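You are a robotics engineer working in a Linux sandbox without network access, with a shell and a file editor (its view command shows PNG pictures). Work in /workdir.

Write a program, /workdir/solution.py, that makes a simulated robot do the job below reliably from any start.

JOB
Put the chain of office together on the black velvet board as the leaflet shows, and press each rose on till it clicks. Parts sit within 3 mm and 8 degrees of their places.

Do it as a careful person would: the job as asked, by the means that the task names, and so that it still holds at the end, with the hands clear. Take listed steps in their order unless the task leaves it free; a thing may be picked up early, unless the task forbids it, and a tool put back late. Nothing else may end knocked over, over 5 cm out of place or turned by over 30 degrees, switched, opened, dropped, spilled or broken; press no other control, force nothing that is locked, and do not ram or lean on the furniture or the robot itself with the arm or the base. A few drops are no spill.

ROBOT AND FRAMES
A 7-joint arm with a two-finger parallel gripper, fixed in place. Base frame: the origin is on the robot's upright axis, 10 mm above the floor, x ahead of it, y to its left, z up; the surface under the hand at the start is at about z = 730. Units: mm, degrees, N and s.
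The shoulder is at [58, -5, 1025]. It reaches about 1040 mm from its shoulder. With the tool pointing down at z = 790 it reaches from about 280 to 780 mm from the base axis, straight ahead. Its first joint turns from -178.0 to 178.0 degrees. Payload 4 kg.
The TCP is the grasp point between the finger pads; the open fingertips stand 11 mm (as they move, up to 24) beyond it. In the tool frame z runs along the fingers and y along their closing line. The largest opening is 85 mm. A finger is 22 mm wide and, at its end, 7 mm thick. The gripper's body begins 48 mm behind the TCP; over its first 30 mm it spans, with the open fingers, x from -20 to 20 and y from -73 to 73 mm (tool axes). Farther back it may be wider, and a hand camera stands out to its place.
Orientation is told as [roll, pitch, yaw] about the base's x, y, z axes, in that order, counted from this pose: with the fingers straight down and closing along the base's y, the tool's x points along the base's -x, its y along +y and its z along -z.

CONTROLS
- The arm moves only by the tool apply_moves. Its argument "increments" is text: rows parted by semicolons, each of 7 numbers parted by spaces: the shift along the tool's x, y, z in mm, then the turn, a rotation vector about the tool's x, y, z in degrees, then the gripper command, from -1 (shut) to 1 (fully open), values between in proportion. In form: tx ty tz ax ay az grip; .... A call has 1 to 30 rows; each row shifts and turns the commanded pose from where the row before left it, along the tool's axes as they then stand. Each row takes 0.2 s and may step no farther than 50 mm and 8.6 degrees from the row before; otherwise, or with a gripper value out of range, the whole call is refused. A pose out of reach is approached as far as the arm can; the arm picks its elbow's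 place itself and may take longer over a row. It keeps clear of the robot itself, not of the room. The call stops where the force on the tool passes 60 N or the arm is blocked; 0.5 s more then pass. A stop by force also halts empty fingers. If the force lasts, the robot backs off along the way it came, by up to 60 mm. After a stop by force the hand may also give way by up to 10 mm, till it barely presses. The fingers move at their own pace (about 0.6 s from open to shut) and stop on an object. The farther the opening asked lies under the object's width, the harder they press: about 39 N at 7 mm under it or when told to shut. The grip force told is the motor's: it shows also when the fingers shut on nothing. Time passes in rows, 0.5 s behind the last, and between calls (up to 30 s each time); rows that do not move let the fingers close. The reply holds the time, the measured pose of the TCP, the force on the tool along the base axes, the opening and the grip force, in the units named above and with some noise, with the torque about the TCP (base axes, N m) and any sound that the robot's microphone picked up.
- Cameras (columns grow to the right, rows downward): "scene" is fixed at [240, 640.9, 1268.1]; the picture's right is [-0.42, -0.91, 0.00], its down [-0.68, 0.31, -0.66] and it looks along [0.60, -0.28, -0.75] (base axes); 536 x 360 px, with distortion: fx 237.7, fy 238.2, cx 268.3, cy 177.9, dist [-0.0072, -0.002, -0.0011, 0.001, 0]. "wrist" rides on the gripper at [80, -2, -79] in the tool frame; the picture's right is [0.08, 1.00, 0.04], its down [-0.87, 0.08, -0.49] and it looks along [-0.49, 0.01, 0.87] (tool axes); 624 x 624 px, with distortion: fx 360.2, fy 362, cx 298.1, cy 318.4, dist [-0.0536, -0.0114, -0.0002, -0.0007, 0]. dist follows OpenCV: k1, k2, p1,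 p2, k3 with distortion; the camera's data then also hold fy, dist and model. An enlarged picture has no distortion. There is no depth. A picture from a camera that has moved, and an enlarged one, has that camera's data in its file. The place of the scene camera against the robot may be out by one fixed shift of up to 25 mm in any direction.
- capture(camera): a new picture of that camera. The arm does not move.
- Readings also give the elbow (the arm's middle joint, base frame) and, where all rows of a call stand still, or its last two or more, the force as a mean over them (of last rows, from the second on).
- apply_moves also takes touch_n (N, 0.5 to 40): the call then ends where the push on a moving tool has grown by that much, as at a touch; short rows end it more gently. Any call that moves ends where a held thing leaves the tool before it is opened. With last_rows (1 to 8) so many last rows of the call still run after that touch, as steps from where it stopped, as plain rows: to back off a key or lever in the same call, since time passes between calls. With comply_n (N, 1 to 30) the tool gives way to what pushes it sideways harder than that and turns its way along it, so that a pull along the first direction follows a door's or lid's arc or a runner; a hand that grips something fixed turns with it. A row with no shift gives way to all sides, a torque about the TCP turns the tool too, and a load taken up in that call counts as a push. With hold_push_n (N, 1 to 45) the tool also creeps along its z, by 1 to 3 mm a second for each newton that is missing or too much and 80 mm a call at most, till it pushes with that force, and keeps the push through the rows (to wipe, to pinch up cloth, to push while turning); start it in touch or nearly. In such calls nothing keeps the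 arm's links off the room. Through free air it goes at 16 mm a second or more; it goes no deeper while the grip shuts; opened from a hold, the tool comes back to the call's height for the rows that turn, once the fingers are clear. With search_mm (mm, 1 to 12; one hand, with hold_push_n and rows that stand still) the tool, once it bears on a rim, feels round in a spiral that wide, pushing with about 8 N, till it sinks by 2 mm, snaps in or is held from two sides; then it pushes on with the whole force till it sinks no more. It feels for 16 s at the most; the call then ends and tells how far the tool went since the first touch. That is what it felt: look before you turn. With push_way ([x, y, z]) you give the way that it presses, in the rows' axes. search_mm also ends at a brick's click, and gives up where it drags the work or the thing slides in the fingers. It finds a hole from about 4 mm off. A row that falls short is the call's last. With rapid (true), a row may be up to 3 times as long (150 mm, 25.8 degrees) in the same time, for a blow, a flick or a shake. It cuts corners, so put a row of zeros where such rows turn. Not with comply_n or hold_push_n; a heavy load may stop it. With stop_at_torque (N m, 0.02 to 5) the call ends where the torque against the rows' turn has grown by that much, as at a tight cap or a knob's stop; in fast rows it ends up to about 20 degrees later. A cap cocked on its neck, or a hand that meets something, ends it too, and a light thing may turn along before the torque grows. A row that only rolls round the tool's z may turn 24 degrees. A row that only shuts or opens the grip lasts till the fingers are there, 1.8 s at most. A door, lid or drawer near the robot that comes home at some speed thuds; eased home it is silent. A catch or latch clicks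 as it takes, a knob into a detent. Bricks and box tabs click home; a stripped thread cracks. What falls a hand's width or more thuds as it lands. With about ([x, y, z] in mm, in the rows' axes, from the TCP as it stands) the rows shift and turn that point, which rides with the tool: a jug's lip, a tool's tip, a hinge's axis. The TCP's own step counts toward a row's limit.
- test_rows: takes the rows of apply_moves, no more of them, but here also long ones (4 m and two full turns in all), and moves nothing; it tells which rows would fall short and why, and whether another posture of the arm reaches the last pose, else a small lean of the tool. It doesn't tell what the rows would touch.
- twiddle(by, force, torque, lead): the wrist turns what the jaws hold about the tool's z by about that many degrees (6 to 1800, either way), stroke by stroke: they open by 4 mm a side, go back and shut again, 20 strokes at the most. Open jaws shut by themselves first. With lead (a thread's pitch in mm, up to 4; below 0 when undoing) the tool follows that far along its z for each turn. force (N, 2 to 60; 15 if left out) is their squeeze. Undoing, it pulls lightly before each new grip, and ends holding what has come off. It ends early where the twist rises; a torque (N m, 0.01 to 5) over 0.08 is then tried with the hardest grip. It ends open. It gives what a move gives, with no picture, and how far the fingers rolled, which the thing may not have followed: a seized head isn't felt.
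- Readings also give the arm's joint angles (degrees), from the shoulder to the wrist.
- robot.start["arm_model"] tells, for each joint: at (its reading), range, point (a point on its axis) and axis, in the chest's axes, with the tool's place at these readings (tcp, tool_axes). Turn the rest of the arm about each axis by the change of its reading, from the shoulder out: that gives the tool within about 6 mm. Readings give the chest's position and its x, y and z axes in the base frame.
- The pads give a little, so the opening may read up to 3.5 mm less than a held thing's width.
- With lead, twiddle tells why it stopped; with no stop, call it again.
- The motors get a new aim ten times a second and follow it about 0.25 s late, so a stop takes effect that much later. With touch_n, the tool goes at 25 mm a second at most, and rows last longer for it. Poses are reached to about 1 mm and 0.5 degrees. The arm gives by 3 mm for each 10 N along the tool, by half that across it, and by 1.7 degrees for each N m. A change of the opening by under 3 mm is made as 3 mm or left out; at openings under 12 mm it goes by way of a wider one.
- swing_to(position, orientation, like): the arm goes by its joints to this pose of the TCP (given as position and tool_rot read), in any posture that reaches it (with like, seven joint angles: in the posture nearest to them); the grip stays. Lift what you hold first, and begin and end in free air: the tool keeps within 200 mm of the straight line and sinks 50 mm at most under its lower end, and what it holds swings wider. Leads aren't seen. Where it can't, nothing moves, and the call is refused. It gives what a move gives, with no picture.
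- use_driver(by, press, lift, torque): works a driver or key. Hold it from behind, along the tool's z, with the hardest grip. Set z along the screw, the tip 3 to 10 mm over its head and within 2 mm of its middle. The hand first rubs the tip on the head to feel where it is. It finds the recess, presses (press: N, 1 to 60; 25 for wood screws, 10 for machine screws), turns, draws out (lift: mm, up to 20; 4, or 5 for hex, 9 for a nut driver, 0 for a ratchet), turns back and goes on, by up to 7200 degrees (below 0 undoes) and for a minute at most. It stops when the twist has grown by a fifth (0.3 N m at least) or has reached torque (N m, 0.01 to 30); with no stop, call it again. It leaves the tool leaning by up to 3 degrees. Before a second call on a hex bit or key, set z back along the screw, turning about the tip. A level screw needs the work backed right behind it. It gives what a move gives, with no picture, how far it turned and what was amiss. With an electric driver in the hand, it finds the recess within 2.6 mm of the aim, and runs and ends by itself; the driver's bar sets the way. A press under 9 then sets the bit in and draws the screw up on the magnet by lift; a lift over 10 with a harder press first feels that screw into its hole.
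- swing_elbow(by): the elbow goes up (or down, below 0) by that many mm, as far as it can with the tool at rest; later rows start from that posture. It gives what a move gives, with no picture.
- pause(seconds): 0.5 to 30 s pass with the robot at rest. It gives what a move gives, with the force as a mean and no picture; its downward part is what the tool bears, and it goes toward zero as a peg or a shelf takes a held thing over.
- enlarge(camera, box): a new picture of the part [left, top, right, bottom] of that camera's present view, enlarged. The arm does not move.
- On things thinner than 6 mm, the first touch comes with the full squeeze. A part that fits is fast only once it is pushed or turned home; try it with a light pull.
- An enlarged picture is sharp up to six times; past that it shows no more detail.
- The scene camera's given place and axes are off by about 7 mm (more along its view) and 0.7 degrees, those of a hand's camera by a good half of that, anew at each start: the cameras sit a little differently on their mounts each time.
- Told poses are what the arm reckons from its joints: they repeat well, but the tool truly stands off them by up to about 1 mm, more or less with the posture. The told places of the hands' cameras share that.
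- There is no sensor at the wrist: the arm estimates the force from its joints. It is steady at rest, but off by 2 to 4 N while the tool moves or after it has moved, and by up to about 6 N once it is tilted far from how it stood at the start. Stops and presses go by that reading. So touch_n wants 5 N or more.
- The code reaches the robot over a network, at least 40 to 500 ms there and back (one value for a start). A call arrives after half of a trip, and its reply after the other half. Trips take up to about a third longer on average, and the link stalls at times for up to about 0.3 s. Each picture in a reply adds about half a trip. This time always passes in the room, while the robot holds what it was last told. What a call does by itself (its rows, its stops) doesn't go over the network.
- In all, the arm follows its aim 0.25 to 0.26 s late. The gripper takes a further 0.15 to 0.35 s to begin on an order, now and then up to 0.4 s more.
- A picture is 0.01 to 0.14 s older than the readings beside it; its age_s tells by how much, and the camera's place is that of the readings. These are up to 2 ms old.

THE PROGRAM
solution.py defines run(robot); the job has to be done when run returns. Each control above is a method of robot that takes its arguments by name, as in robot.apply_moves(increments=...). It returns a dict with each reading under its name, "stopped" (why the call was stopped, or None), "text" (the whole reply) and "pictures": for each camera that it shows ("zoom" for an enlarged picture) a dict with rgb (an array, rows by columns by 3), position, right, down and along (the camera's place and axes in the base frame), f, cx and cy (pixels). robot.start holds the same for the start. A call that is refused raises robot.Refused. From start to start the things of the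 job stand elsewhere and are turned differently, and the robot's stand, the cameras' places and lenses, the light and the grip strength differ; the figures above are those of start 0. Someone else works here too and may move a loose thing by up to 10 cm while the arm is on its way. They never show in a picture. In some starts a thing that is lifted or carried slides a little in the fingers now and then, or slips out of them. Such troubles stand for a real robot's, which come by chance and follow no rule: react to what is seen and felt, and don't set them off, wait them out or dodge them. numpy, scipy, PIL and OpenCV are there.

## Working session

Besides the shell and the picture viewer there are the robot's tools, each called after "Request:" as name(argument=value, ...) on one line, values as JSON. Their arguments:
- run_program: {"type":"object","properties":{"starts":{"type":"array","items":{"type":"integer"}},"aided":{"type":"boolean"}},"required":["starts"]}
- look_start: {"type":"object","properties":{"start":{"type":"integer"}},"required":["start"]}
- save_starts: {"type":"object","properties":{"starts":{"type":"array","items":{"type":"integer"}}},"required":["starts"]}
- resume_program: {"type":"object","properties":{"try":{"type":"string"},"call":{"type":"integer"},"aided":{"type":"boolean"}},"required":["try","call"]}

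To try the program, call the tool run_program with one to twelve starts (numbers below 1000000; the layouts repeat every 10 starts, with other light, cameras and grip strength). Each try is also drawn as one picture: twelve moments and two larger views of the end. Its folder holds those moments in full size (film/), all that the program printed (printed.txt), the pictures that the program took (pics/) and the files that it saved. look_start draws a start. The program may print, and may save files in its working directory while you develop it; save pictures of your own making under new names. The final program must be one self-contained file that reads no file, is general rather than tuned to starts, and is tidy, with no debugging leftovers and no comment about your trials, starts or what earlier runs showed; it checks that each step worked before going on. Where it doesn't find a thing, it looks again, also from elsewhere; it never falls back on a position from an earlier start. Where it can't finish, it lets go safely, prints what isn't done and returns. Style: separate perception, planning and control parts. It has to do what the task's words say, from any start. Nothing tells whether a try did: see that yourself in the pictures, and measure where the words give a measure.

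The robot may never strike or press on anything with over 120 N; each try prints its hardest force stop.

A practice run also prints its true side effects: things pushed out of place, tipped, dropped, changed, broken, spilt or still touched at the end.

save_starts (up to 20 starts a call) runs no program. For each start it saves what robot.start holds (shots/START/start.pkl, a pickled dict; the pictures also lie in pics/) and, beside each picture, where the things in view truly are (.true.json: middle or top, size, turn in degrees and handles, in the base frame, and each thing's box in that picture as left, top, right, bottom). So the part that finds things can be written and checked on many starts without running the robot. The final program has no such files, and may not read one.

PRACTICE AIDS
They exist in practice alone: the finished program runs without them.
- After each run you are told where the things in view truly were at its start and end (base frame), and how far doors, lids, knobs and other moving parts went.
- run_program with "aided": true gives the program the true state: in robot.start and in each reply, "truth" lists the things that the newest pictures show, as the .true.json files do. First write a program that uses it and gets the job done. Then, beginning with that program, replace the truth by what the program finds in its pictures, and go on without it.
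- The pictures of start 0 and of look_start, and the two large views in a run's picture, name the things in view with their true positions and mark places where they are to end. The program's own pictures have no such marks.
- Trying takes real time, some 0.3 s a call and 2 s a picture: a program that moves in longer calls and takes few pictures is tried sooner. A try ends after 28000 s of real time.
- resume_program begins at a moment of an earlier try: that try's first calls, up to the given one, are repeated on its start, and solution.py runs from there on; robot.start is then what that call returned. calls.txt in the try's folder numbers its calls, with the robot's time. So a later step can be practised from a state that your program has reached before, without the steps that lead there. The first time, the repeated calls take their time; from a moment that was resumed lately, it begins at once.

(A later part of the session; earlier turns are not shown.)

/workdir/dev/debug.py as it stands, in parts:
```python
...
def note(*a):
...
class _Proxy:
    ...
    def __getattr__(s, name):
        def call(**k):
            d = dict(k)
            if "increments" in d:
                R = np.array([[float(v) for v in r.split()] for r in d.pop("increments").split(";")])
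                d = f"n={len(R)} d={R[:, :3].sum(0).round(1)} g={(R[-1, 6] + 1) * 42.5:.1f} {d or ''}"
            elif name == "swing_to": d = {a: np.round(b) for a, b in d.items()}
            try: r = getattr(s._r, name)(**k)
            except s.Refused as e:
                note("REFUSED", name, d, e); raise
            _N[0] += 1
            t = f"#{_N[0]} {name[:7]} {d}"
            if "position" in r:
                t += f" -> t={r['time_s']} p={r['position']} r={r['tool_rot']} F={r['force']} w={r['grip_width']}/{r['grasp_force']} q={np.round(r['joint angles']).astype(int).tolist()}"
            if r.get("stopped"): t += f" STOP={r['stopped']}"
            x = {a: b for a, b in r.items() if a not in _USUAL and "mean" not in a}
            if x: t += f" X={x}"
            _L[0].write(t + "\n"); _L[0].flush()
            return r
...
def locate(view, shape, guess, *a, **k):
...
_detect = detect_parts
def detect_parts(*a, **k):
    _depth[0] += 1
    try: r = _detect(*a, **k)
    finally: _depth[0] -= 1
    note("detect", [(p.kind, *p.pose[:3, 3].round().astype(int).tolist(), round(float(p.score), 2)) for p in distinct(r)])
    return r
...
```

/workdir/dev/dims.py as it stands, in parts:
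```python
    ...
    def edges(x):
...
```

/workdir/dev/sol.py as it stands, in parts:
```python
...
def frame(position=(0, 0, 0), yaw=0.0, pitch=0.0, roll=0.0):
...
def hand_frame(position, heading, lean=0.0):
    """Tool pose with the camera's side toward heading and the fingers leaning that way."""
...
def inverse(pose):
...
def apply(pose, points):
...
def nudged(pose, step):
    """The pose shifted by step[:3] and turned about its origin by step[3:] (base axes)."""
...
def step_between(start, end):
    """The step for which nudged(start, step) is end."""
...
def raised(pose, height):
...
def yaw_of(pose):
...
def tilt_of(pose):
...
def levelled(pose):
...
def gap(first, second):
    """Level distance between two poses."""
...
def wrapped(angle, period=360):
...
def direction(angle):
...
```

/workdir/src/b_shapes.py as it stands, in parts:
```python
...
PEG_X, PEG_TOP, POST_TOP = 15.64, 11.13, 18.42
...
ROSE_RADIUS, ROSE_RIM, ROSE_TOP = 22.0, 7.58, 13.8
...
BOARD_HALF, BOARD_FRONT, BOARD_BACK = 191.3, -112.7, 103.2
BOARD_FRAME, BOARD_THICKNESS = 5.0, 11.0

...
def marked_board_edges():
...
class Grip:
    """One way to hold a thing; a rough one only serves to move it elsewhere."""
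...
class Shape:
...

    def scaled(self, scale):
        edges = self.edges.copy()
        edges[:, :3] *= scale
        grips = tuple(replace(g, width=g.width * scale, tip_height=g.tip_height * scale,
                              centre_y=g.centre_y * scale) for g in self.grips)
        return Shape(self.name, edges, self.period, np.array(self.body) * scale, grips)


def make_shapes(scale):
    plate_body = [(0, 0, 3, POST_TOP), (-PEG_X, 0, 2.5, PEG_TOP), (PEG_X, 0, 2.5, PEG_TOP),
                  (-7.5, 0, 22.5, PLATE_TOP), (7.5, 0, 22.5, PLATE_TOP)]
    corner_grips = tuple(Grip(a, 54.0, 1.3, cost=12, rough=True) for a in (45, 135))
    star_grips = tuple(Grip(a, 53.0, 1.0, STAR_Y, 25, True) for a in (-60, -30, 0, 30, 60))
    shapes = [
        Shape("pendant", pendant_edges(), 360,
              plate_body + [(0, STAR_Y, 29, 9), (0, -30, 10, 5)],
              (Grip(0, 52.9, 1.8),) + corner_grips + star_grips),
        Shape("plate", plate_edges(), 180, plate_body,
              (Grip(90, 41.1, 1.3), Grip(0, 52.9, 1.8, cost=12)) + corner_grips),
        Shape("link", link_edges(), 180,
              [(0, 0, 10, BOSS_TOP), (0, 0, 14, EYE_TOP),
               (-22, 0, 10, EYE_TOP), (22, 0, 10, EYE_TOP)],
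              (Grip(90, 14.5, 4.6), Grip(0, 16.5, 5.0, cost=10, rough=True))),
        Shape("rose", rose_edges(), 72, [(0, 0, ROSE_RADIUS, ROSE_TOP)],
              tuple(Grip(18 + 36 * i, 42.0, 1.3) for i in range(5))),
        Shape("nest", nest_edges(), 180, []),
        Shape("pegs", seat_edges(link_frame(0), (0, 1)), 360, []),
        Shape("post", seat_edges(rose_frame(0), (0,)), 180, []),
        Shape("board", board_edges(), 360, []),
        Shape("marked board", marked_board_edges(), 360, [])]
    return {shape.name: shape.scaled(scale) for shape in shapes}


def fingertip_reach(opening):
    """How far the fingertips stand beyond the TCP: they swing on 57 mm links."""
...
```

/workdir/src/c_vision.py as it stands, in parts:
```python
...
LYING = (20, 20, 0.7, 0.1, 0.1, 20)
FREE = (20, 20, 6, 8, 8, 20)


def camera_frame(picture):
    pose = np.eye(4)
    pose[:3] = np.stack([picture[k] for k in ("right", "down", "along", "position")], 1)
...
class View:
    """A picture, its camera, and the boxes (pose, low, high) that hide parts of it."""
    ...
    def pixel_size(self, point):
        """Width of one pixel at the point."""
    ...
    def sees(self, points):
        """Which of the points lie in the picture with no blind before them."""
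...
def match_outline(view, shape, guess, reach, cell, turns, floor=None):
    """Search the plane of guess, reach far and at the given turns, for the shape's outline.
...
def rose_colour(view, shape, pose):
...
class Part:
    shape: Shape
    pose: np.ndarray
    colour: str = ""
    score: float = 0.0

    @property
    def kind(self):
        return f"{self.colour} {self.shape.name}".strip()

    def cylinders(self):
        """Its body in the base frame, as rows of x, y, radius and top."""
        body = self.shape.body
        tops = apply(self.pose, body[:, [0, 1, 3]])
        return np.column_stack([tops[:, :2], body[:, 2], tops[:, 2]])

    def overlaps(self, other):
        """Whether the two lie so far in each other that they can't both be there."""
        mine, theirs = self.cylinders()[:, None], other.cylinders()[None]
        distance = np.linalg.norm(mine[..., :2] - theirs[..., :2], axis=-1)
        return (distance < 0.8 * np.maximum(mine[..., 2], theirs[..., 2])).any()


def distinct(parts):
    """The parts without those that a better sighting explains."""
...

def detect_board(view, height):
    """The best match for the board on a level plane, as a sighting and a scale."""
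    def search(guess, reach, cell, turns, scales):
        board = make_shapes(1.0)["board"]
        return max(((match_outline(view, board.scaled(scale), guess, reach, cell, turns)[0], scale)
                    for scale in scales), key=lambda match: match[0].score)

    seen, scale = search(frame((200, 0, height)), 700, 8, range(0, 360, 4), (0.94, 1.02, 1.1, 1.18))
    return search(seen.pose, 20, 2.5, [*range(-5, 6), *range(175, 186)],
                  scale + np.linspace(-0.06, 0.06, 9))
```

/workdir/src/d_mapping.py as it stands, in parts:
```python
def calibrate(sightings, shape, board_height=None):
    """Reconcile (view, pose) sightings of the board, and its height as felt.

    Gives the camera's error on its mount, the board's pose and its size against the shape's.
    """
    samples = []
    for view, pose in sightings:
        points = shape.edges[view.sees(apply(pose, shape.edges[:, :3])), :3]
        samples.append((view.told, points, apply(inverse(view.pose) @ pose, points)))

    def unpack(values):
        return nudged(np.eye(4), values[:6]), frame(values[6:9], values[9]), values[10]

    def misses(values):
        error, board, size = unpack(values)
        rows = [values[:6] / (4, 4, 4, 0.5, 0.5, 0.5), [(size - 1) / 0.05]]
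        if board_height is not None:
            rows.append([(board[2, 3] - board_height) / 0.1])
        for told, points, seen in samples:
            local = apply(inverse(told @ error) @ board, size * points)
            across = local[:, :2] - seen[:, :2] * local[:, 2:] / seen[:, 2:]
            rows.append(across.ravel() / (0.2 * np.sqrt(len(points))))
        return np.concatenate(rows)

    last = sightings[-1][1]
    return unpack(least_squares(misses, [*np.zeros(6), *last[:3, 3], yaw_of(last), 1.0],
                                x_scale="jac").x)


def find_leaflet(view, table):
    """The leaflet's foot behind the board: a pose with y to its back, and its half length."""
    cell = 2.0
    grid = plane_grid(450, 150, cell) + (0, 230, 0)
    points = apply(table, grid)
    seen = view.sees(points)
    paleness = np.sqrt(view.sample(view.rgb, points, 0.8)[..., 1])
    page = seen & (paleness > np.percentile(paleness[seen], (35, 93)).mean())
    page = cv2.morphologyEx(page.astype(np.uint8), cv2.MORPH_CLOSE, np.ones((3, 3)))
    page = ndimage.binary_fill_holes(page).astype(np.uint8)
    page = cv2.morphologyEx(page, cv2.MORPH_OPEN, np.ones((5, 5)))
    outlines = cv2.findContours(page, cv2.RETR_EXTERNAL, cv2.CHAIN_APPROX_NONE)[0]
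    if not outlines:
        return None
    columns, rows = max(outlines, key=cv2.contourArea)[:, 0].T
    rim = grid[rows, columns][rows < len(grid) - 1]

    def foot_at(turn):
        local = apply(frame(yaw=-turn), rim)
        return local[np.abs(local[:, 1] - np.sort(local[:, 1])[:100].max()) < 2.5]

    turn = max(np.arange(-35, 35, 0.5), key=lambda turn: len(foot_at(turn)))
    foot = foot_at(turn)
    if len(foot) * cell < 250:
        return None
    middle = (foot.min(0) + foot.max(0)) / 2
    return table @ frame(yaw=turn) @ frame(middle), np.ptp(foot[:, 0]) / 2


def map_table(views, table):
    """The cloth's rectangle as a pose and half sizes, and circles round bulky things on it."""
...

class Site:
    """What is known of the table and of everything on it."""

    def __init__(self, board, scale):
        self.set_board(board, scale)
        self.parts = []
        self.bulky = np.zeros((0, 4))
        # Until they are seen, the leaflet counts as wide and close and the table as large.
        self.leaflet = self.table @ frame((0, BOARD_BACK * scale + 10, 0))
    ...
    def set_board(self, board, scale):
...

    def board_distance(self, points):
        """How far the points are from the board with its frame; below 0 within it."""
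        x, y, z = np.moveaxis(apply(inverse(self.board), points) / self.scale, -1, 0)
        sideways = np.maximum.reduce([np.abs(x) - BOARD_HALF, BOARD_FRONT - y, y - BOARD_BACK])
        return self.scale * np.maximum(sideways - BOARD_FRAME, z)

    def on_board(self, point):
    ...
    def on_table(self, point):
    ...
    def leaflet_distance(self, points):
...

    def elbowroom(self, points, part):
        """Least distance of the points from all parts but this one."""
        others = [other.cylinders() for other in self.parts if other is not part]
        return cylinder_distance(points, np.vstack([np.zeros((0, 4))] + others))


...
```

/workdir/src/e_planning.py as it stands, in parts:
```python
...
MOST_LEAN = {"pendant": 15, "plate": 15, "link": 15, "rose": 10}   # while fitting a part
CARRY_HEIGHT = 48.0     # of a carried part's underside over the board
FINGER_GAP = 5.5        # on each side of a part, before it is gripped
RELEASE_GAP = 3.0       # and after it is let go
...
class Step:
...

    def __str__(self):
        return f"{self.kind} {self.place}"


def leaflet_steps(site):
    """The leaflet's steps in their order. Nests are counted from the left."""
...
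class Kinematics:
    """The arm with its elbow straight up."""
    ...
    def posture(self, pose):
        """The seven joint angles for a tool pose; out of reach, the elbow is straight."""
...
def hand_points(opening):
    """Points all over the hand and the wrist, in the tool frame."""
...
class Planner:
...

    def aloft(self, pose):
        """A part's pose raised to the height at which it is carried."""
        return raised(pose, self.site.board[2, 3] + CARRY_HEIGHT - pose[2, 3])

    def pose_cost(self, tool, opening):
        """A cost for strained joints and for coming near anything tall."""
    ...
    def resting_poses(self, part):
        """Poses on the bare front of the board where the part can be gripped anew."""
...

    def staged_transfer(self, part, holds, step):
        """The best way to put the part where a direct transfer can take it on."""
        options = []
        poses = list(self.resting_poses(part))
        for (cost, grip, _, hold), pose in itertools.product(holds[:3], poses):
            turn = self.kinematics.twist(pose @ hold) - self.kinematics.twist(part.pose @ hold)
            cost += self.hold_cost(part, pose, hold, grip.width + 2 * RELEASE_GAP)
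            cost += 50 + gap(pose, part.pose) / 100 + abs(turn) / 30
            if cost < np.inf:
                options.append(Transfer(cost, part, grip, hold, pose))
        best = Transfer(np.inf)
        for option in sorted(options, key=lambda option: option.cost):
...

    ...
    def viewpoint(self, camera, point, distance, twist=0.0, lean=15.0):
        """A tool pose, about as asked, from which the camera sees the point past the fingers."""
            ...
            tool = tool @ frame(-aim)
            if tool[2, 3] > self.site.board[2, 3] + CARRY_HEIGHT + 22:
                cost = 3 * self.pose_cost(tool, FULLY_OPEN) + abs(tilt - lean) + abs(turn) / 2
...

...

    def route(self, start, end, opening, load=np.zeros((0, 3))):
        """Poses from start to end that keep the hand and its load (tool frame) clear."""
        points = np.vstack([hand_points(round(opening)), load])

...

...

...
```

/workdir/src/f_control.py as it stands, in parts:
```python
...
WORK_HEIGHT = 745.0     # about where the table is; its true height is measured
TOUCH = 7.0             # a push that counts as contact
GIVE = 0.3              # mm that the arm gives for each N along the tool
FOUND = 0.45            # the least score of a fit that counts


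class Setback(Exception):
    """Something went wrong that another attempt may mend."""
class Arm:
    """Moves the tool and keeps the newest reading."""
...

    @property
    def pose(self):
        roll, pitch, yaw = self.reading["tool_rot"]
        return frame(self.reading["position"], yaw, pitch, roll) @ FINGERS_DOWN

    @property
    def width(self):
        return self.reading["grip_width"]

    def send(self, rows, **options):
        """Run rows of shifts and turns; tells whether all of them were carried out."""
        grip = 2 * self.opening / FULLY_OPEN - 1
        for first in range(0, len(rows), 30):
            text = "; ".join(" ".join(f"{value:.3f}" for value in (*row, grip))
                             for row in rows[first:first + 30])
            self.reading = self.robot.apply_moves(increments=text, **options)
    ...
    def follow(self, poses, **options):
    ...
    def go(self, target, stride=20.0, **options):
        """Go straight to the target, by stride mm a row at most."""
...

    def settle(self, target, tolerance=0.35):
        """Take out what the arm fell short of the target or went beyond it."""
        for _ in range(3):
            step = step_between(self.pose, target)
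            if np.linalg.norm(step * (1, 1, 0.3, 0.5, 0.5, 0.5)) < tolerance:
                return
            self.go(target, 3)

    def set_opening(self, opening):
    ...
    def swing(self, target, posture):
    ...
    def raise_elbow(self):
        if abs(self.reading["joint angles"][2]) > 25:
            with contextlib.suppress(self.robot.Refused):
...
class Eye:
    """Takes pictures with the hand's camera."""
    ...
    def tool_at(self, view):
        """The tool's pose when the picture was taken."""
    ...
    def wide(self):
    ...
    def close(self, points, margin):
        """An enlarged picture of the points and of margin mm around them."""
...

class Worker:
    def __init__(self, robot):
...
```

View /workdir/dev/m.png

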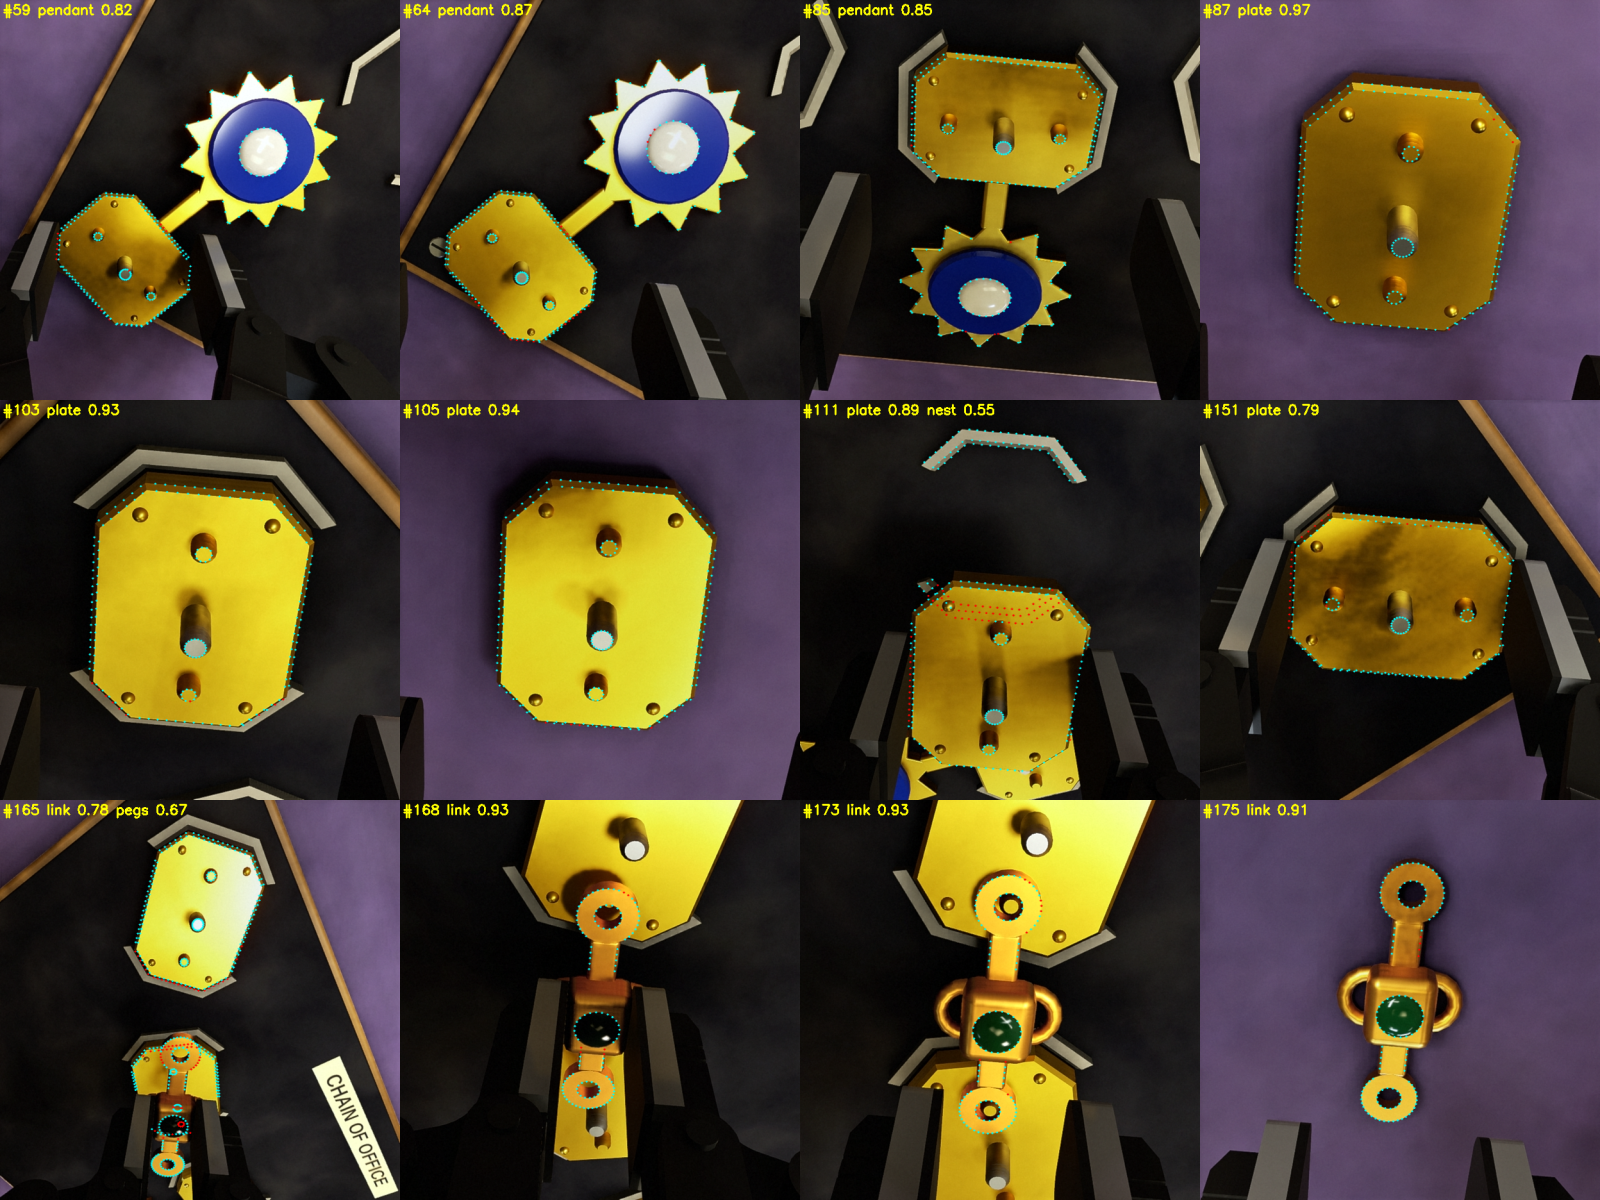

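```bash
cd /workdir && python - <<'EOF'
p='src/f_control.py';s=open(p).read()
a=s.index('class Worker:')
s=s[:a]+'''class Pilot:
    """Takes the hand from place to place along planned routes."""

    def __init__(self, arm, eye, planner):
        self.arm, self.eye, self.planner = arm, eye, planner

    def travel(self, target, load=()):
        arm = self.arm
        for _ in range(3):
            route = self.planner.route(arm.pose, target, max(arm.width, arm.opening), load)
            arrived = arm.follow(route)
            if arm.reading["stopped"]:
                raise Setback("the arm was stopped on its way")
            arm.raise_elbow()
            if arrived:
                return
        raise Setback("the arm can't get there")

    def look_at(self, point, distance, twist=0.0, lean=15.0):
        tool = self.planner.viewpoint(self.eye.mount[:3, 3], point, distance, twist, lean)
        if tool is None:
            raise Setback("there is no place to look from")
        self.travel(tool)

    def rise(self):
        """Go straight up till the fingers, with what they hold, are clear of the work."""
        height = self.planner.carry_level + fingertip_reach(0) - self.arm.pose[2, 3]
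        if height > 2:
            self.arm.go(raised(self.arm.pose, height), 10)


def find_board(robot, arm, eye, kinematics):
    """Look for the board where the scene camera shows it, else all round; gives pose and scale."""
    seen, _ = detect_board(View(robot.start["pictures"]["scene"]), WORK_HEIGHT)
    hints = [kinematics.azimuth(seen.pose[:3, 3])] if seen.score > 0.6 else []
    for azimuth in hints + [0, 30, 60, 90, 45, 15, -15, -45, -75]:
        spot = kinematics.shoulder + 400 * direction(azimuth)
        tool = hand_frame((*spot[:2], WORK_HEIGHT + 335), azimuth, 25)
        arm.swing(tool, kinematics.posture(tool))
        seen, scale = detect_board(eye.wide(), WORK_HEIGHT)
        if seen.score > 0.7:
            return seen.pose, scale
    raise Setback("the velvet board wasn't found")


class Scout:
    """Keeps the site up to date by looking and feeling."""

    # Distance, twist and lean of the views of the board that calibrate the camera.
    CALIBRATION_VIEWS = ((450, 0, 25), (300, 0, 5), (260, -100, 20), (170, -90, 0),
                         (170, 0, 0), (170, 90, 0), (260, 100, 20))
    # Middles of the pieces in which the table is searched, in the board's frame.
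    TILES = ((-140, -90), (-420, -60), (-400, 220), (0, 110), (400, 220), (420, -60), (140, -90))

    def __init__(self, pilot):
        self.pilot, self.arm, self.eye, self.site = pilot, pilot.arm, pilot.eye, pilot.planner.site

    def survey(self):
        self.arm.opening = 0.0
        self.look_for_leaflet()
        self.calibrate()
        self.look_for_leaflet()
        views = []
        for x, y in self.TILES:
            self.look_around(apply(self.site.table, (x, y, 0)), 430)
            if abs(x) > BOARD_HALF:
                views.append(self.eye.wide())
        self.site.set_table(*map_table(views, self.site.table))

    def look_for_leaflet(self):
        self.pilot.look_at(apply(self.site.board, (0, 90, 0)), 450, 0, 25)
        leaflet = find_leaflet(self.eye.wide(), self.site.table)
        if leaflet:
            self.site.leaflet, self.site.leaflet_half = leaflet

    def calibrate(self):
        """Measure the board, the things' size and how the camera sits on the hand."""
        site, sightings = self.site, []

        def reconcile(board_height=None):
            self.eye.mount_error, board, scale = calibrate(sightings, board_height)
            site.set_board(board, scale)

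        for distance, twist, lean in self.CALIBRATION_VIEWS:
            point = apply(site.board, (0, 20, 0))
            with contextlib.suppress(Setback):
                self.pilot.look_at(point, distance, twist, lean)
                view = self.eye.close(point[None], distance / 2)
                seen = locate(view, site.shapes["marked board"], site.board, 25, 2, UNSCALED, 5)
                if seen.score > FOUND:
                    sightings.append((view, seen.pose, site.scale))
                    reconcile()
        if len(sightings) < 4:
            raise Setback("the board couldn't be measured")
        reconcile(self.feel_height(apply(site.board, (0, -55, 0))))

    def feel_height(self, point):
        """The height at which the shut fingertips meet the surface at the point, or None."""
        arm, tip = self.arm, fingertip_reach(0)
        tool = hand_frame(point + (0, 0, tip), self.pilot.planner.kinematics.azimuth(point))
        self.pilot.travel(raised(tool, 40))
        arm.go(raised(tool, 7), 10)
        heights = []
        while not arm.go(raised(tool, -10), 1, touch_n=TOUCH) and len(heights) < 4:
            heights.append(arm.pose[2, 3] - tip)
            if len(heights) > 1 and abs(heights[-1] - heights[-2]) < 0.5:
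                self.pilot.rise()
                return heights[-1]
        self.pilot.rise()
        return None

    def look_around(self, point, distance, twist=0.0):
        """Look at the point and note the parts that lie around it."""
        self.pilot.look_at(point, distance, twist)
        view = self.eye.close(point[None], 0.56 * distance)
        self.site.note_parts(view, point, 0.65 * distance)
        return view

    def find_again(self, part):
        """Look for a part that was moved or dropped, from several sides if need be."""
        site = self.site
        site.parts.remove(part)
        known = len(site.loose(part.kind))
        point = site.ground(part.pose[:3, 3])
        for distance, twist in ((280, 0), (220, 70), (220, -70)):
            with contextlib.suppress(Setback):
                view = self.look_around(point, distance, twist)
                if len(site.loose(part.kind)) <= known:
                    site.note_leaning_part(view, point, part.shape)
            if len(site.loose(part.kind)) > known:
                return

    def search(self, kind):
        """Search the whole table again, nearer and from other sides, for a kind of part."""
        for shift, twist in ((0, 0), (-70, 60), (70, -60)):
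            for x, y in self.TILES:
                with contextlib.suppress(Setback):
                    self.look_around(apply(self.site.table, (x + shift, y, 0)), 360, twist)
                if self.site.loose(kind):
                    return True
        return False

    def in_place(self, step, view):
        """Whether the picture shows the step's part on its seat."""
        seen = locate(view, self.site.shapes[step.shape], step.pose, 5, 6, FREE, 2)
        miss = step_between(step.pose, seen.pose)
        return (seen.score > FOUND and np.hypot(*miss[:2]) < 2.5 and abs(miss[2]) < 2.2
                and np.hypot(*miss[3:5]) < 2.2 and abs(miss[5]) < 7)


class Fitter:
    """Carries out the leaflet's steps."""

    ATTEMPTS = 8

    def __init__(self, scout):
        self.scout, self.pilot, self.planner = scout, scout.pilot, scout.pilot.planner
        self.arm, self.eye, self.site = scout.arm, scout.eye, scout.site
        self.steps = leaflet_steps(self.site)
        self.held = None    # the pose of the held part in the tool frame

    def pending(self):
        done = [part.step for part in self.site.parts]
        return [step for step in self.steps if step not in done]

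    def assemble(self):
        attempts = dict.fromkeys(self.steps, 0)
        while self.pending():
            step = self.pending()[0]
            attempts[step] += 1
            if attempts[step] > self.ATTEMPTS:
                raise Setback(f"the {step} couldn't be fitted")
            if not (self.site.loose(step.kind) or self.scout.search(step.kind)):
                raise Setback(f"no {step.kind} was found")
            transfer = self.planner.transfer(self.site.loose(step.kind), step)
            if transfer is None:
                raise Setback(f"no {step.kind} can be reached")
            try:
                self.take(transfer)
                if transfer.final:
                    self.fit(transfer, step)
                else:
                    self.put_down(transfer)
            except Setback as setback:
                print(f"Trying the {step} again: {setback}.")
                self.recover(transfer)

    def take(self, transfer):
        """Look at the part from close by, grip it and lift it."""
        arm, part = self.arm, transfer.part
        arm.opening = transfer.grip.width + 2 * FINGER_GAP
        self.pilot.travel(self.planner.aloft(levelled(part.pose)) @ transfer.hold)
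        view = self.eye.close(part.points(), 15)
        seen = locate(view, part.shape, part.pose, 12, 8, FREE)
        if seen.score < FOUND:
            raise Setback("it isn't where it was")
        part.pose = part.shape.turned_like(seen.pose, part.pose)
        grasp = self.site.resting(part.pose) @ transfer.hold
        arm.go(raised(grasp, 16))
        arm.settle(raised(grasp, 16), 1.0)
        if arm.lower(grasp, 3) > 2.5:
            raise Setback("the fingers met something")
        arm.set_opening(0)
        if not -4 < arm.width - transfer.grip.width < 4:
            raise Setback("the fingers didn't get hold of it")
        self.held = inverse(arm.pose) @ self.site.resting(part.pose)
        arm.go(self.planner.aloft(levelled(part.pose)) @ transfer.hold, 12)

    def look_at_held(self, part, others=()):
        """Measure how the part sits in the fingers, in a picture that also shows other points."""
        if self.arm.width < 5:
            raise Setback("it slipped out of the fingers")
        part.pose = self.arm.pose @ self.held
        view = self.eye.close(np.vstack([part.points(), *others]), 12)
        tool = self.eye.tool_at(view)
        seen = locate(view, part.shape, tool @ self.held, 8, 16, HELD, 2)
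        if seen.score < FOUND:
            raise Setback("it can't be made out in the fingers")
        self.held = inverse(tool) @ part.shape.turned_like(seen.pose, part.pose)
        return view

    def carry(self, part, tool):
        if self.arm.width < 5:
            raise Setback("it slipped out of the fingers")
        self.pilot.travel(tool, apply(self.held, part.shape.edges[::4, :3]))

    def let_go(self, part):
        part.pose, self.held = self.arm.pose @ self.held, None
        self.arm.set_opening(self.arm.width + 2 * RELEASE_GAP)
        self.pilot.rise()

    def put_down(self, transfer):
        """Lay the held part where it can be gripped anew."""
        part, goal = transfer.part, transfer.goal
        self.carry(part, self.planner.aloft(goal) @ transfer.hold)
        self.look_at_held(part)
        tool = goal @ inverse(self.held)
        self.arm.go(raised(tool, 8), 10)
        self.arm.lower(tool, 2, 5)
        self.let_go(part)
        part.pose = goal

    def fit(self, transfer, step):
        """Put the held part on its seat and see that it sits there."""
        arm, part, seat = self.arm, transfer.part, self.site.shapes[step.seat]
        self.carry(part, self.planner.beside(self.planner.aloft(transfer.goal) @ transfer.hold, step))
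        view = self.look_at_held(part, apply(step.pose, seat.edges[:, :3]))
        view.blinds.append(part.blind())
        seen = locate(view, seat, step.pose, 4, 2)
        if seen.score < FOUND:
            raise Setback("its seat isn't as it should be")
        goal = frame((*seen.pose[:2, 3], step.pose[2, 3]), yaw_of(seen.pose))
        goal = part.shape.turned_like(goal, transfer.goal)
        above = raised(goal, step.depth + 4)
        arm.go(self.planner.aloft(goal) @ inverse(self.held))
        arm.go(above @ inverse(self.held), 10)
        self.look_at_held(part)
        arm.settle(above @ inverse(self.held), 0.5)
        tool = goal @ inverse(self.held)
        left = arm.lower(tool, 1.5, 5)
        note("down", step_between(tool, arm.pose), "in hand", step_between(np.eye(4), transfer.hold @ self.held))
        if step.shape == "rose":
            for push in (12, 20, 28, 36, 44):
                arm.send(np.zeros((6, 6)), hold_push_n=push)
                note("pressed", step_between(tool, arm.pose))
                if "click" in arm.reading["text"]:
                    break
            arm.go(raised(arm.pose, max(0, arm.reading["force"][2] - 3) * GIVE), 3)
        self.let_go(part)
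        arm.go(self.planner.beside(raised(arm.pose, 10), step, 25))
        if not self.scout.in_place(step, self.eye.close(part.points(), 15)):
            raise Setback("it doesn't sit right")
        part.pose, part.step = step.pose, step

    def recover(self, transfer):
        """Get the hand free and clear, and find the part again."""
        part = transfer.part
        if self.held is not None and self.arm.width > 5:
            self.pilot.rise()
            with contextlib.suppress(Setback):
                spot = self.planner.nearest_rest(part, transfer.hold, self.arm.pose)
                self.carry(part, self.planner.aloft(spot) @ transfer.hold)
            ground = self.site.ground(self.arm.pose[:3, 3])
            self.arm.lower(raised(self.arm.pose, ground[2] - (self.arm.pose @ self.held)[2, 3]), 3, 5)
        if self.held is not None:
            self.let_go(part)
        else:
            self.arm.set_opening(max(self.arm.opening, self.arm.width + 2 * RELEASE_GAP))
            self.pilot.rise()
        self.scout.find_again(part)


def run(robot):
    arm = Arm(robot)
    eye = Eye(robot, arm)
    kinematics = Kinematics(robot.start)
    site = Site(*find_board(robot, arm, eye, kinematics))
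    scout = Scout(Pilot(arm, eye, Planner(kinematics, site)))
    scout.survey()
    Fitter(scout).assemble()
    scout.pilot.look_at(apply(site.board, (0, 0, 0)), 350, 0, 25)
    eye.close(site.board[None, :3, 3], 200)
'''
s=s.replace('''    def settle(self, target, tolerance=0.35):
        """Take out what the arm fell short of the target or went beyond it."""
        for _ in range(3):
            step = step_between(self.pose, target)
            if np.linalg.norm(step * (1, 1, 0.3, 0.5, 0.5, 0.5)) < tolerance:
                return
            self.go(target, 3)
''','''    def settle(self, target, tolerance):
        """Take out what the tool stands beside the target."""
        for _ in range(2):
            step = step_between(self.pose, target)
            if np.linalg.norm(step * (1, 1, 0.1, 0.4, 0.4, 0.5)) < tolerance:
                return
            self.go(target, 3)

    def lower(self, target, stride, beyond=0.0):
        """Go down to the target, or beyond it, till a touch; tells how far above it the tool is."""
        for _ in range(3):
            before = self.pose[2, 3]
            arrived = self.go(raised(target, -beyond), stride, touch_n=TOUCH)
            left = self.pose[2, 3] - target[2, 3]
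            if arrived or left < 1.2 or before - self.pose[2, 3] < 0.5:
                break
        return left
''')
s=s.replace('abs(self.reading["joint angles"][2]) > 25','abs(self.reading["joint angles"][2]) > 40')
open(p,'w').write(s)

p='src/e_planning.py';s=open(p).read()
s=s.replace("CARRY_HEIGHT = 48.0     # of a carried part's underside over the board\n","CARRY_GAP = 9.0         # between a carried part and the highest of the others\n")
s=s.replace('''    def __str__(self):''','''    @property
    def shape(self):
        return self.kind.split()[-1]

    def __str__(self):''')
s=s.replace('''    def aloft(self, pose):
        """A part's pose raised to the height at which it is carried."""
        return raised(pose, self.site.board[2, 3] + CARRY_HEIGHT - pose[2, 3])
''','''    @property
    def carry_level(self):
        return self.site.board[2, 3] + (PEG_TOP + ROSE_TOP) * self.site.scale + CARRY_GAP

    def aloft(self, pose):
        """A part's pose raised to the height at which it is carried."""
        return raised(pose, self.carry_level - pose[2, 3])

    def beside(self, tool, step, distance=55.0):
        """The tool moved off the step's seat so that the camera sees it, to the front if it can."""
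        options = [frame(distance * direction(yaw_of(tool) + turn)) @ tool
                   for turn in range(125, 240, 22)]
        return min(options, key=lambda option: min(self.pose_cost(option, 50), 1e3)
                   + apply(inverse(step.pose), option[:3, 3])[1] / 5)
''')
s=s.replace("if tool[2, 3] > self.site.board[2, 3] + CARRY_HEIGHT + 22:","if tool[2, 3] > self.carry_level + 30:")
s=s.replace("def route(self, start, end, opening, load=np.zeros((0, 3))):","def route(self, start, end, opening, load):")
s=s.replace("np.vstack([hand_points(round(opening)), load])","np.vstack([hand_points(round(opening)), *load])")
s=s.replace('''    def staged_transfer(''','''    def nearest_rest(self, part, hold, tool):
        """The resting pose that the tool gets to most easily with the part in it."""
        return min(self.resting_poses(part), default=levelled(tool @ inverse(hold)),
                   key=lambda pose: 5 * self.pose_cost(pose @ hold, 50)
                   + np.linalg.norm(step_between(tool, pose @ hold)))

    def staged_transfer(''')
open(p,'w').write(s)

p='src/b_shapes.py';s=open(p).read()
s=s.replace('''    def scaled(self, scale):''','''    def turned_like(self, pose, other):
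        """Of the poses that look the same as this one, the nearest to the other."""
        turn = yaw_of(inverse(pose) @ other)
        return pose @ frame(yaw=turn - wrapped(turn, self.period))

    def scaled(self, scale):''')
s=s.replace("Grip(90, 14.5, 4.6), Grip(0, 16.5,","Grip(90, 16.0, 4.6), Grip(0, 16.0,").replace("= 5.0, 11.0","= 5.0, 11.6")
open(p,'w').write(s)

p='src/c_vision.py';s=open(p).read()
s=s.replace("FREE = (20, 20, 6, 8, 8, 20)\n","FREE = (20, 20, 6, 8, 8, 20)\nHELD = (5, 5, 1, 3, 3, 10)\nUNSCALED = (20, 20, 30, 2, 2, 5)\nFOUND = 0.45    # the least score of a fit that counts\n")
s=s.replace('''    score: float = 0.0

    @property''','''    score: float = 0.0
    step: object = None     # of the leaflet, once the part is fitted

    @property''')
s=s.replace('''    def cylinders(self):''','''    def points(self):
        return apply(self.pose, self.shape.edges[:, :3])

    def blind(self):
        corners = self.shape.edges[:, :3]
        return self.pose, corners.min(0) * (1, 1, 0), np.minimum(corners.max(0), (1e3, 1e3, 7))

    def cylinders(self):''')
a=s.index('def detect_parts');b=s.index('def detect_board')
s=s[:a]+'''def candidates(view, shape, plane, reach, count, freedom):
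    """The best matches for a shape within reach of the plane's origin, as parts."""
    cell = np.clip(1.5 * view.pixel_size(plane[:3, 3]), 1.0, 1.5)
    turns = [0] if shape.name == "rose" else np.arange(0, shape.period, 160 * cell / shape.radius)
    for rough in match_outline(view, shape, plane, reach, cell, turns, 0.4)[:count]:
        seen = locate(view, shape, rough.pose, 3, 6, freedom)
        colour = rose_colour(view, shape, seen.pose) if shape.name == "rose" else ""
        yield Part(shape, seen.pose, colour, (rough.score + seen.score) / 2)


def detect_parts(view, shapes, centre, reach):
    """All parts that lie flat within reach of the point centre, at about its height."""
    return [part for name in ("pendant", "plate", "link", "rose")
            for part in candidates(view, shapes[name], frame(centre), reach, 14, LYING)
            if part.score > 0.66]


def detect_leaning(view, shape, centre, reach):
    """Matches for a part that lies askew on other things near the point centre."""
    slants = [(0, 0)] + [(tilt, way) for tilt in (12, 24) for way in range(0, 360, 45)]
    planes = [frame(centre + (0, 0, height), way, tilt)
              for height in (4, 12) for tilt, way in slants]
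    return [part for plane in planes for part in candidates(view, shape, plane, reach, 4, FREE)
            if part.score > 0.6]


'''+s[b:]
open(p,'w').write(s)
p='src/f_control.py';s=open(p).read()
s=s.replace("FOUND = 0.45            # the least score of a fit that counts\n","")
open(p,'w').write(s)

p='src/d_mapping.py';s=open(p).read()
a=s.index('def calibrate');b=s.index('def find_leaflet')
s=s[:a]+'''def calibrate(sightings, board_height=None):
    """Reconcile (view, pose, scale) sightings of the board, and its height as felt.

    Gives the camera's error on its mount, the board's pose and its scale.
    """
    marks, samples = marked_board_edges()[:, :3], []
    for view, pose, scale in sightings:
        points = marks[view.sees(apply(pose, scale * marks))]
        samples.append((view.told, points, apply(inverse(view.pose) @ pose, scale * points)))

    def unpack(values):
        return nudged(np.eye(4), values[:6]), frame(values[6:9], values[9]), values[10]

    def misses(values):
        error, board, size = unpack(values)
        rows = [values[:6] / (4, 4, 4, 0.5, 0.5, 0.5), [(size - scale) / 0.05]]
        if board_height is not None:
            rows.append([(board[2, 3] - board_height) / 0.1])
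        for told, points, seen in samples:
            local = apply(inverse(told @ error) @ board, size * points)
            across = local[:, :2] - seen[:, :2] * local[:, 2:] / seen[:, 2:]
            rows.append(across.ravel() / (0.2 * np.sqrt(len(points))))
        return np.concatenate(rows)

    guess = [*np.zeros(6), *pose[:3, 3], yaw_of(pose), scale]
    return unpack(least_squares(misses, guess, x_scale="jac").x)


'''+s[b:]
s=s.replace('''    def board_distance(''','''    def set_table(self, outline, half, circles):
        self.outline, self.outline_half = outline, half
        self.parts = [part for part in self.parts if self.on_table(part.pose[:3, 3])]
        top = self.table[2, 3]
        self.bulky = np.reshape([(x, y, radius, top + BULKY_HEIGHT) for x, y, radius in circles
                                 if radius > 40 and self.elbowroom(np.array([[x, y, top]])) > 10],
                                (-1, 4))

    def loose(self, kind):
        return [part for part in self.parts if part.kind == kind and not part.step]

    def is_new(self, part):
        """Whether a sighting lies where a part can, and isn't one of the known parts."""
        spot = part.pose[:3, 3]
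        alike = ("plate", "pendant") if part.shape.name == "plate" else (part.shape.name,)
        return (self.on_table(spot) and self.leaflet_distance(spot) > -10
                and not any(other.shape.name in alike and gap(other.pose, part.pose) < 15
                            for other in self.parts))

    def note_parts(self, view, centre, reach):
        """Bring the loose parts within reach of the point centre up to date with the picture."""
        found = []
        for plane in (self.table, self.board):
            found += [part for part in detect_parts(view, self.shapes, (*centre[:2], plane[2, 3]), reach)
                      if self.on_board(part.pose[:3, 3]) == (plane is self.board)]
        found = distinct(found)

        def outdated(part):
            shown = view.sees(part.points()).all() and gap(part.pose, frame(centre)) < reach
            return not part.step and (shown or any(part.overlaps(other) for other in found))

        doubted = [part for part in self.parts if outdated(part)]
        confirmed = [part for part in doubted
                     if locate(view, part.shape, part.pose, 5, 6).score > FOUND + 0.1]
        self.parts = [part for part in self.parts if part not in doubted]
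        self.parts += [part for part in distinct(found + confirmed) if self.is_new(part)]

    def note_leaning_part(self, view, centre, shape):
        found = [part for part in detect_leaning(view, shape, centre, 90) if self.is_new(part)]
        self.parts += distinct(found)[:1]

    def resting(self, pose):
        """A part's pose made level, and put on the ground if it lies about there."""
        ground = self.ground(pose[:3, 3])
        flat = abs(pose[2, 3] - ground[2]) < 2.5 and tilt_of(pose) < 3
        return frame(ground if flat else pose[:3, 3], yaw_of(pose))

    def board_distance(''')
s=s.replace("def elbowroom(self, points, part):","def elbowroom(self, points, part=None):")
s=s.replace("class Site:","BULKY_HEIGHT = 60.0     # allowed for other things that stand on the table\n\n\nclass Site:")
open(p,'w').write(s)
EOF
cat >> dev/debug.py <<'EOF'
_cal = calibrate
def calibrate(s, h=None):
    r = _cal(s, h)
    if h is not None or len(s) == 7: note("calib", step_between(np.eye(4), r[0]), r[1][:3, 3], yaw_of(r[1]), r[2], "felt", h)
    return r
_dl = detect_leaning
def detect_leaning(*a, **k):
    _depth[0] += 1
    try: r = _dl(*a, **k)
    finally: _depth[0] -= 1
    note("leaning", [(p.kind, *p.pose[:3, 3].round().astype(int).tolist(), round(tilt_of(p.pose)), round(float(p.score), 2)) for p in distinct(r)])
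    return r
_np = Site.note_parts
def _np2(self, *a):
    _depth[0] += 1
    try: _np(self, *a)
    finally: _depth[0] -= 1
Site.note_parts = _np2
_st = Site.set_table
def _st2(self, *a):
    _st(self, *a); L = inverse(self.table) @ self.leaflet
    note("SITE", len(self.parts), sorted(p.kind[:3] for p in self.parts), "leaflet", L[:2, 3], yaw_of(L), self.leaflet_half, "table", self.outline_half, "bulky", self.bulky.round().tolist())
    _pk.dump((self.board, self.scale, self.leaflet, self.leaflet_half, self.outline, self.outline_half, self.bulky, [(p.kind, p.pose) for p in self.parts]), open("site.pkl", "wb"))
Site.set_table = _st2
EOF
sed -i 's/and "mean" not in a}/and "mean" not in a and "stopped in" not in a}/; s/t += f" STOP={r\[.stopped.\]}"/t += " STOP=" + r["stopped"].replace("stopped in ", "").replace("the force on the tool changed by as much as was asked", "TOUCH").split("; the commanded")[0]/' dev/debug.py; ./build.sh
```

```text
1600 solution.py
```

Request:
run_program(starts=[0])

```text
start 0: the program ran to its end; ended at 578 s after 364 calls; force stops 0; side effects: none; picture: runs/010_start0/film.png
truly, at the start (base frame, mm): gilt back plate middle [401.0, 524.0, 740.0], turned -21.0 degrees; gilt back plate middle [583.0, 502.0, 740.0], turned 113.0 degrees; pendant plate middle [679.0, 538.0, 740.0], turned 69.0 degrees; gilt back plate middle [415.0, 617.0, 740.0], turned -108.0 degrees; gilt back plate middle [463.0, 686.0, 740.0], turned -46.0 degrees; gilt link middle [671.0, -98.0, 736.0], turned 91.0 degrees; gilt link middle [566.0, -157.0, 736.0], turned -167.0 degrees; gilt link middle [487.0, -297.0, 736.0], turned -111.0 degrees; gilt link middle [657.0, -263.0, 736.0], turned 8.0 degrees; red enamel rose middle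 [376.0, -176.0, 737.0], turned -87.0 degrees; white enamel rose middle [407.0, -63.0, 737.0], turned 120.0 degrees; red enamel rose middle [357.0, -293.0, 737.0], turned -15.0 degrees; white enamel rose middle [568.0, -82.0, 737.0], turned 101.0 degrees; red enamel rose middle [341.0, -116.0, 737.0], turned 151.0 degrees; chain leaflet middle [752.0, 209.0, 868.0], turned -90.0 degrees
truly, at the end (base frame, mm): gilt back plate middle [553.0, 374.0, 752.0], turned 44.0 degrees; gilt back plate middle [515.0, 149.0, 752.0], turned -64.0 degrees; pendant plate middle [458.0, 226.0, 752.0], turned -88.0 degrees; gilt back plate middle [509.0, 307.0, 752.0], turned -112.0 degrees; gilt back plate middle [565.0, 86.0, 752.0], turned -40.0 degrees; gilt link middle [498.0, 267.0, 755.0], turned -100.0 degrees; gilt link middle [529.0, 342.0, 755.0], turned -124.0 degrees; gilt link middle [501.0, 187.0, 755.0], turned 104.0 degrees; gilt link middle [537.0, 116.0, 755.0], turned -51.0 degrees; red enamel rose middle [495.0, 227.0, 761.0], turned -88.0 degrees; white enamel rose middle [509.0, 307.0, 761.0], turned 104.0 degrees; red enamel rose middle [553.0, 374.0, 761.0], turned 80.0 degrees; white enamel rose middle [515.0, 149.0, 761.0], turned 80.0 degrees; red enamel rose middle [565.0, 86.0, 761.0], turned 176.0 degrees; chain leaflet middle [752.0, 209.0, 868.0], turned -90.0 degrees
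Trying the pendant in nest 3 again: the arm was stopped on its way.
Trying the link between plates 3 and 4 again: the arm was stopped on its way.
```

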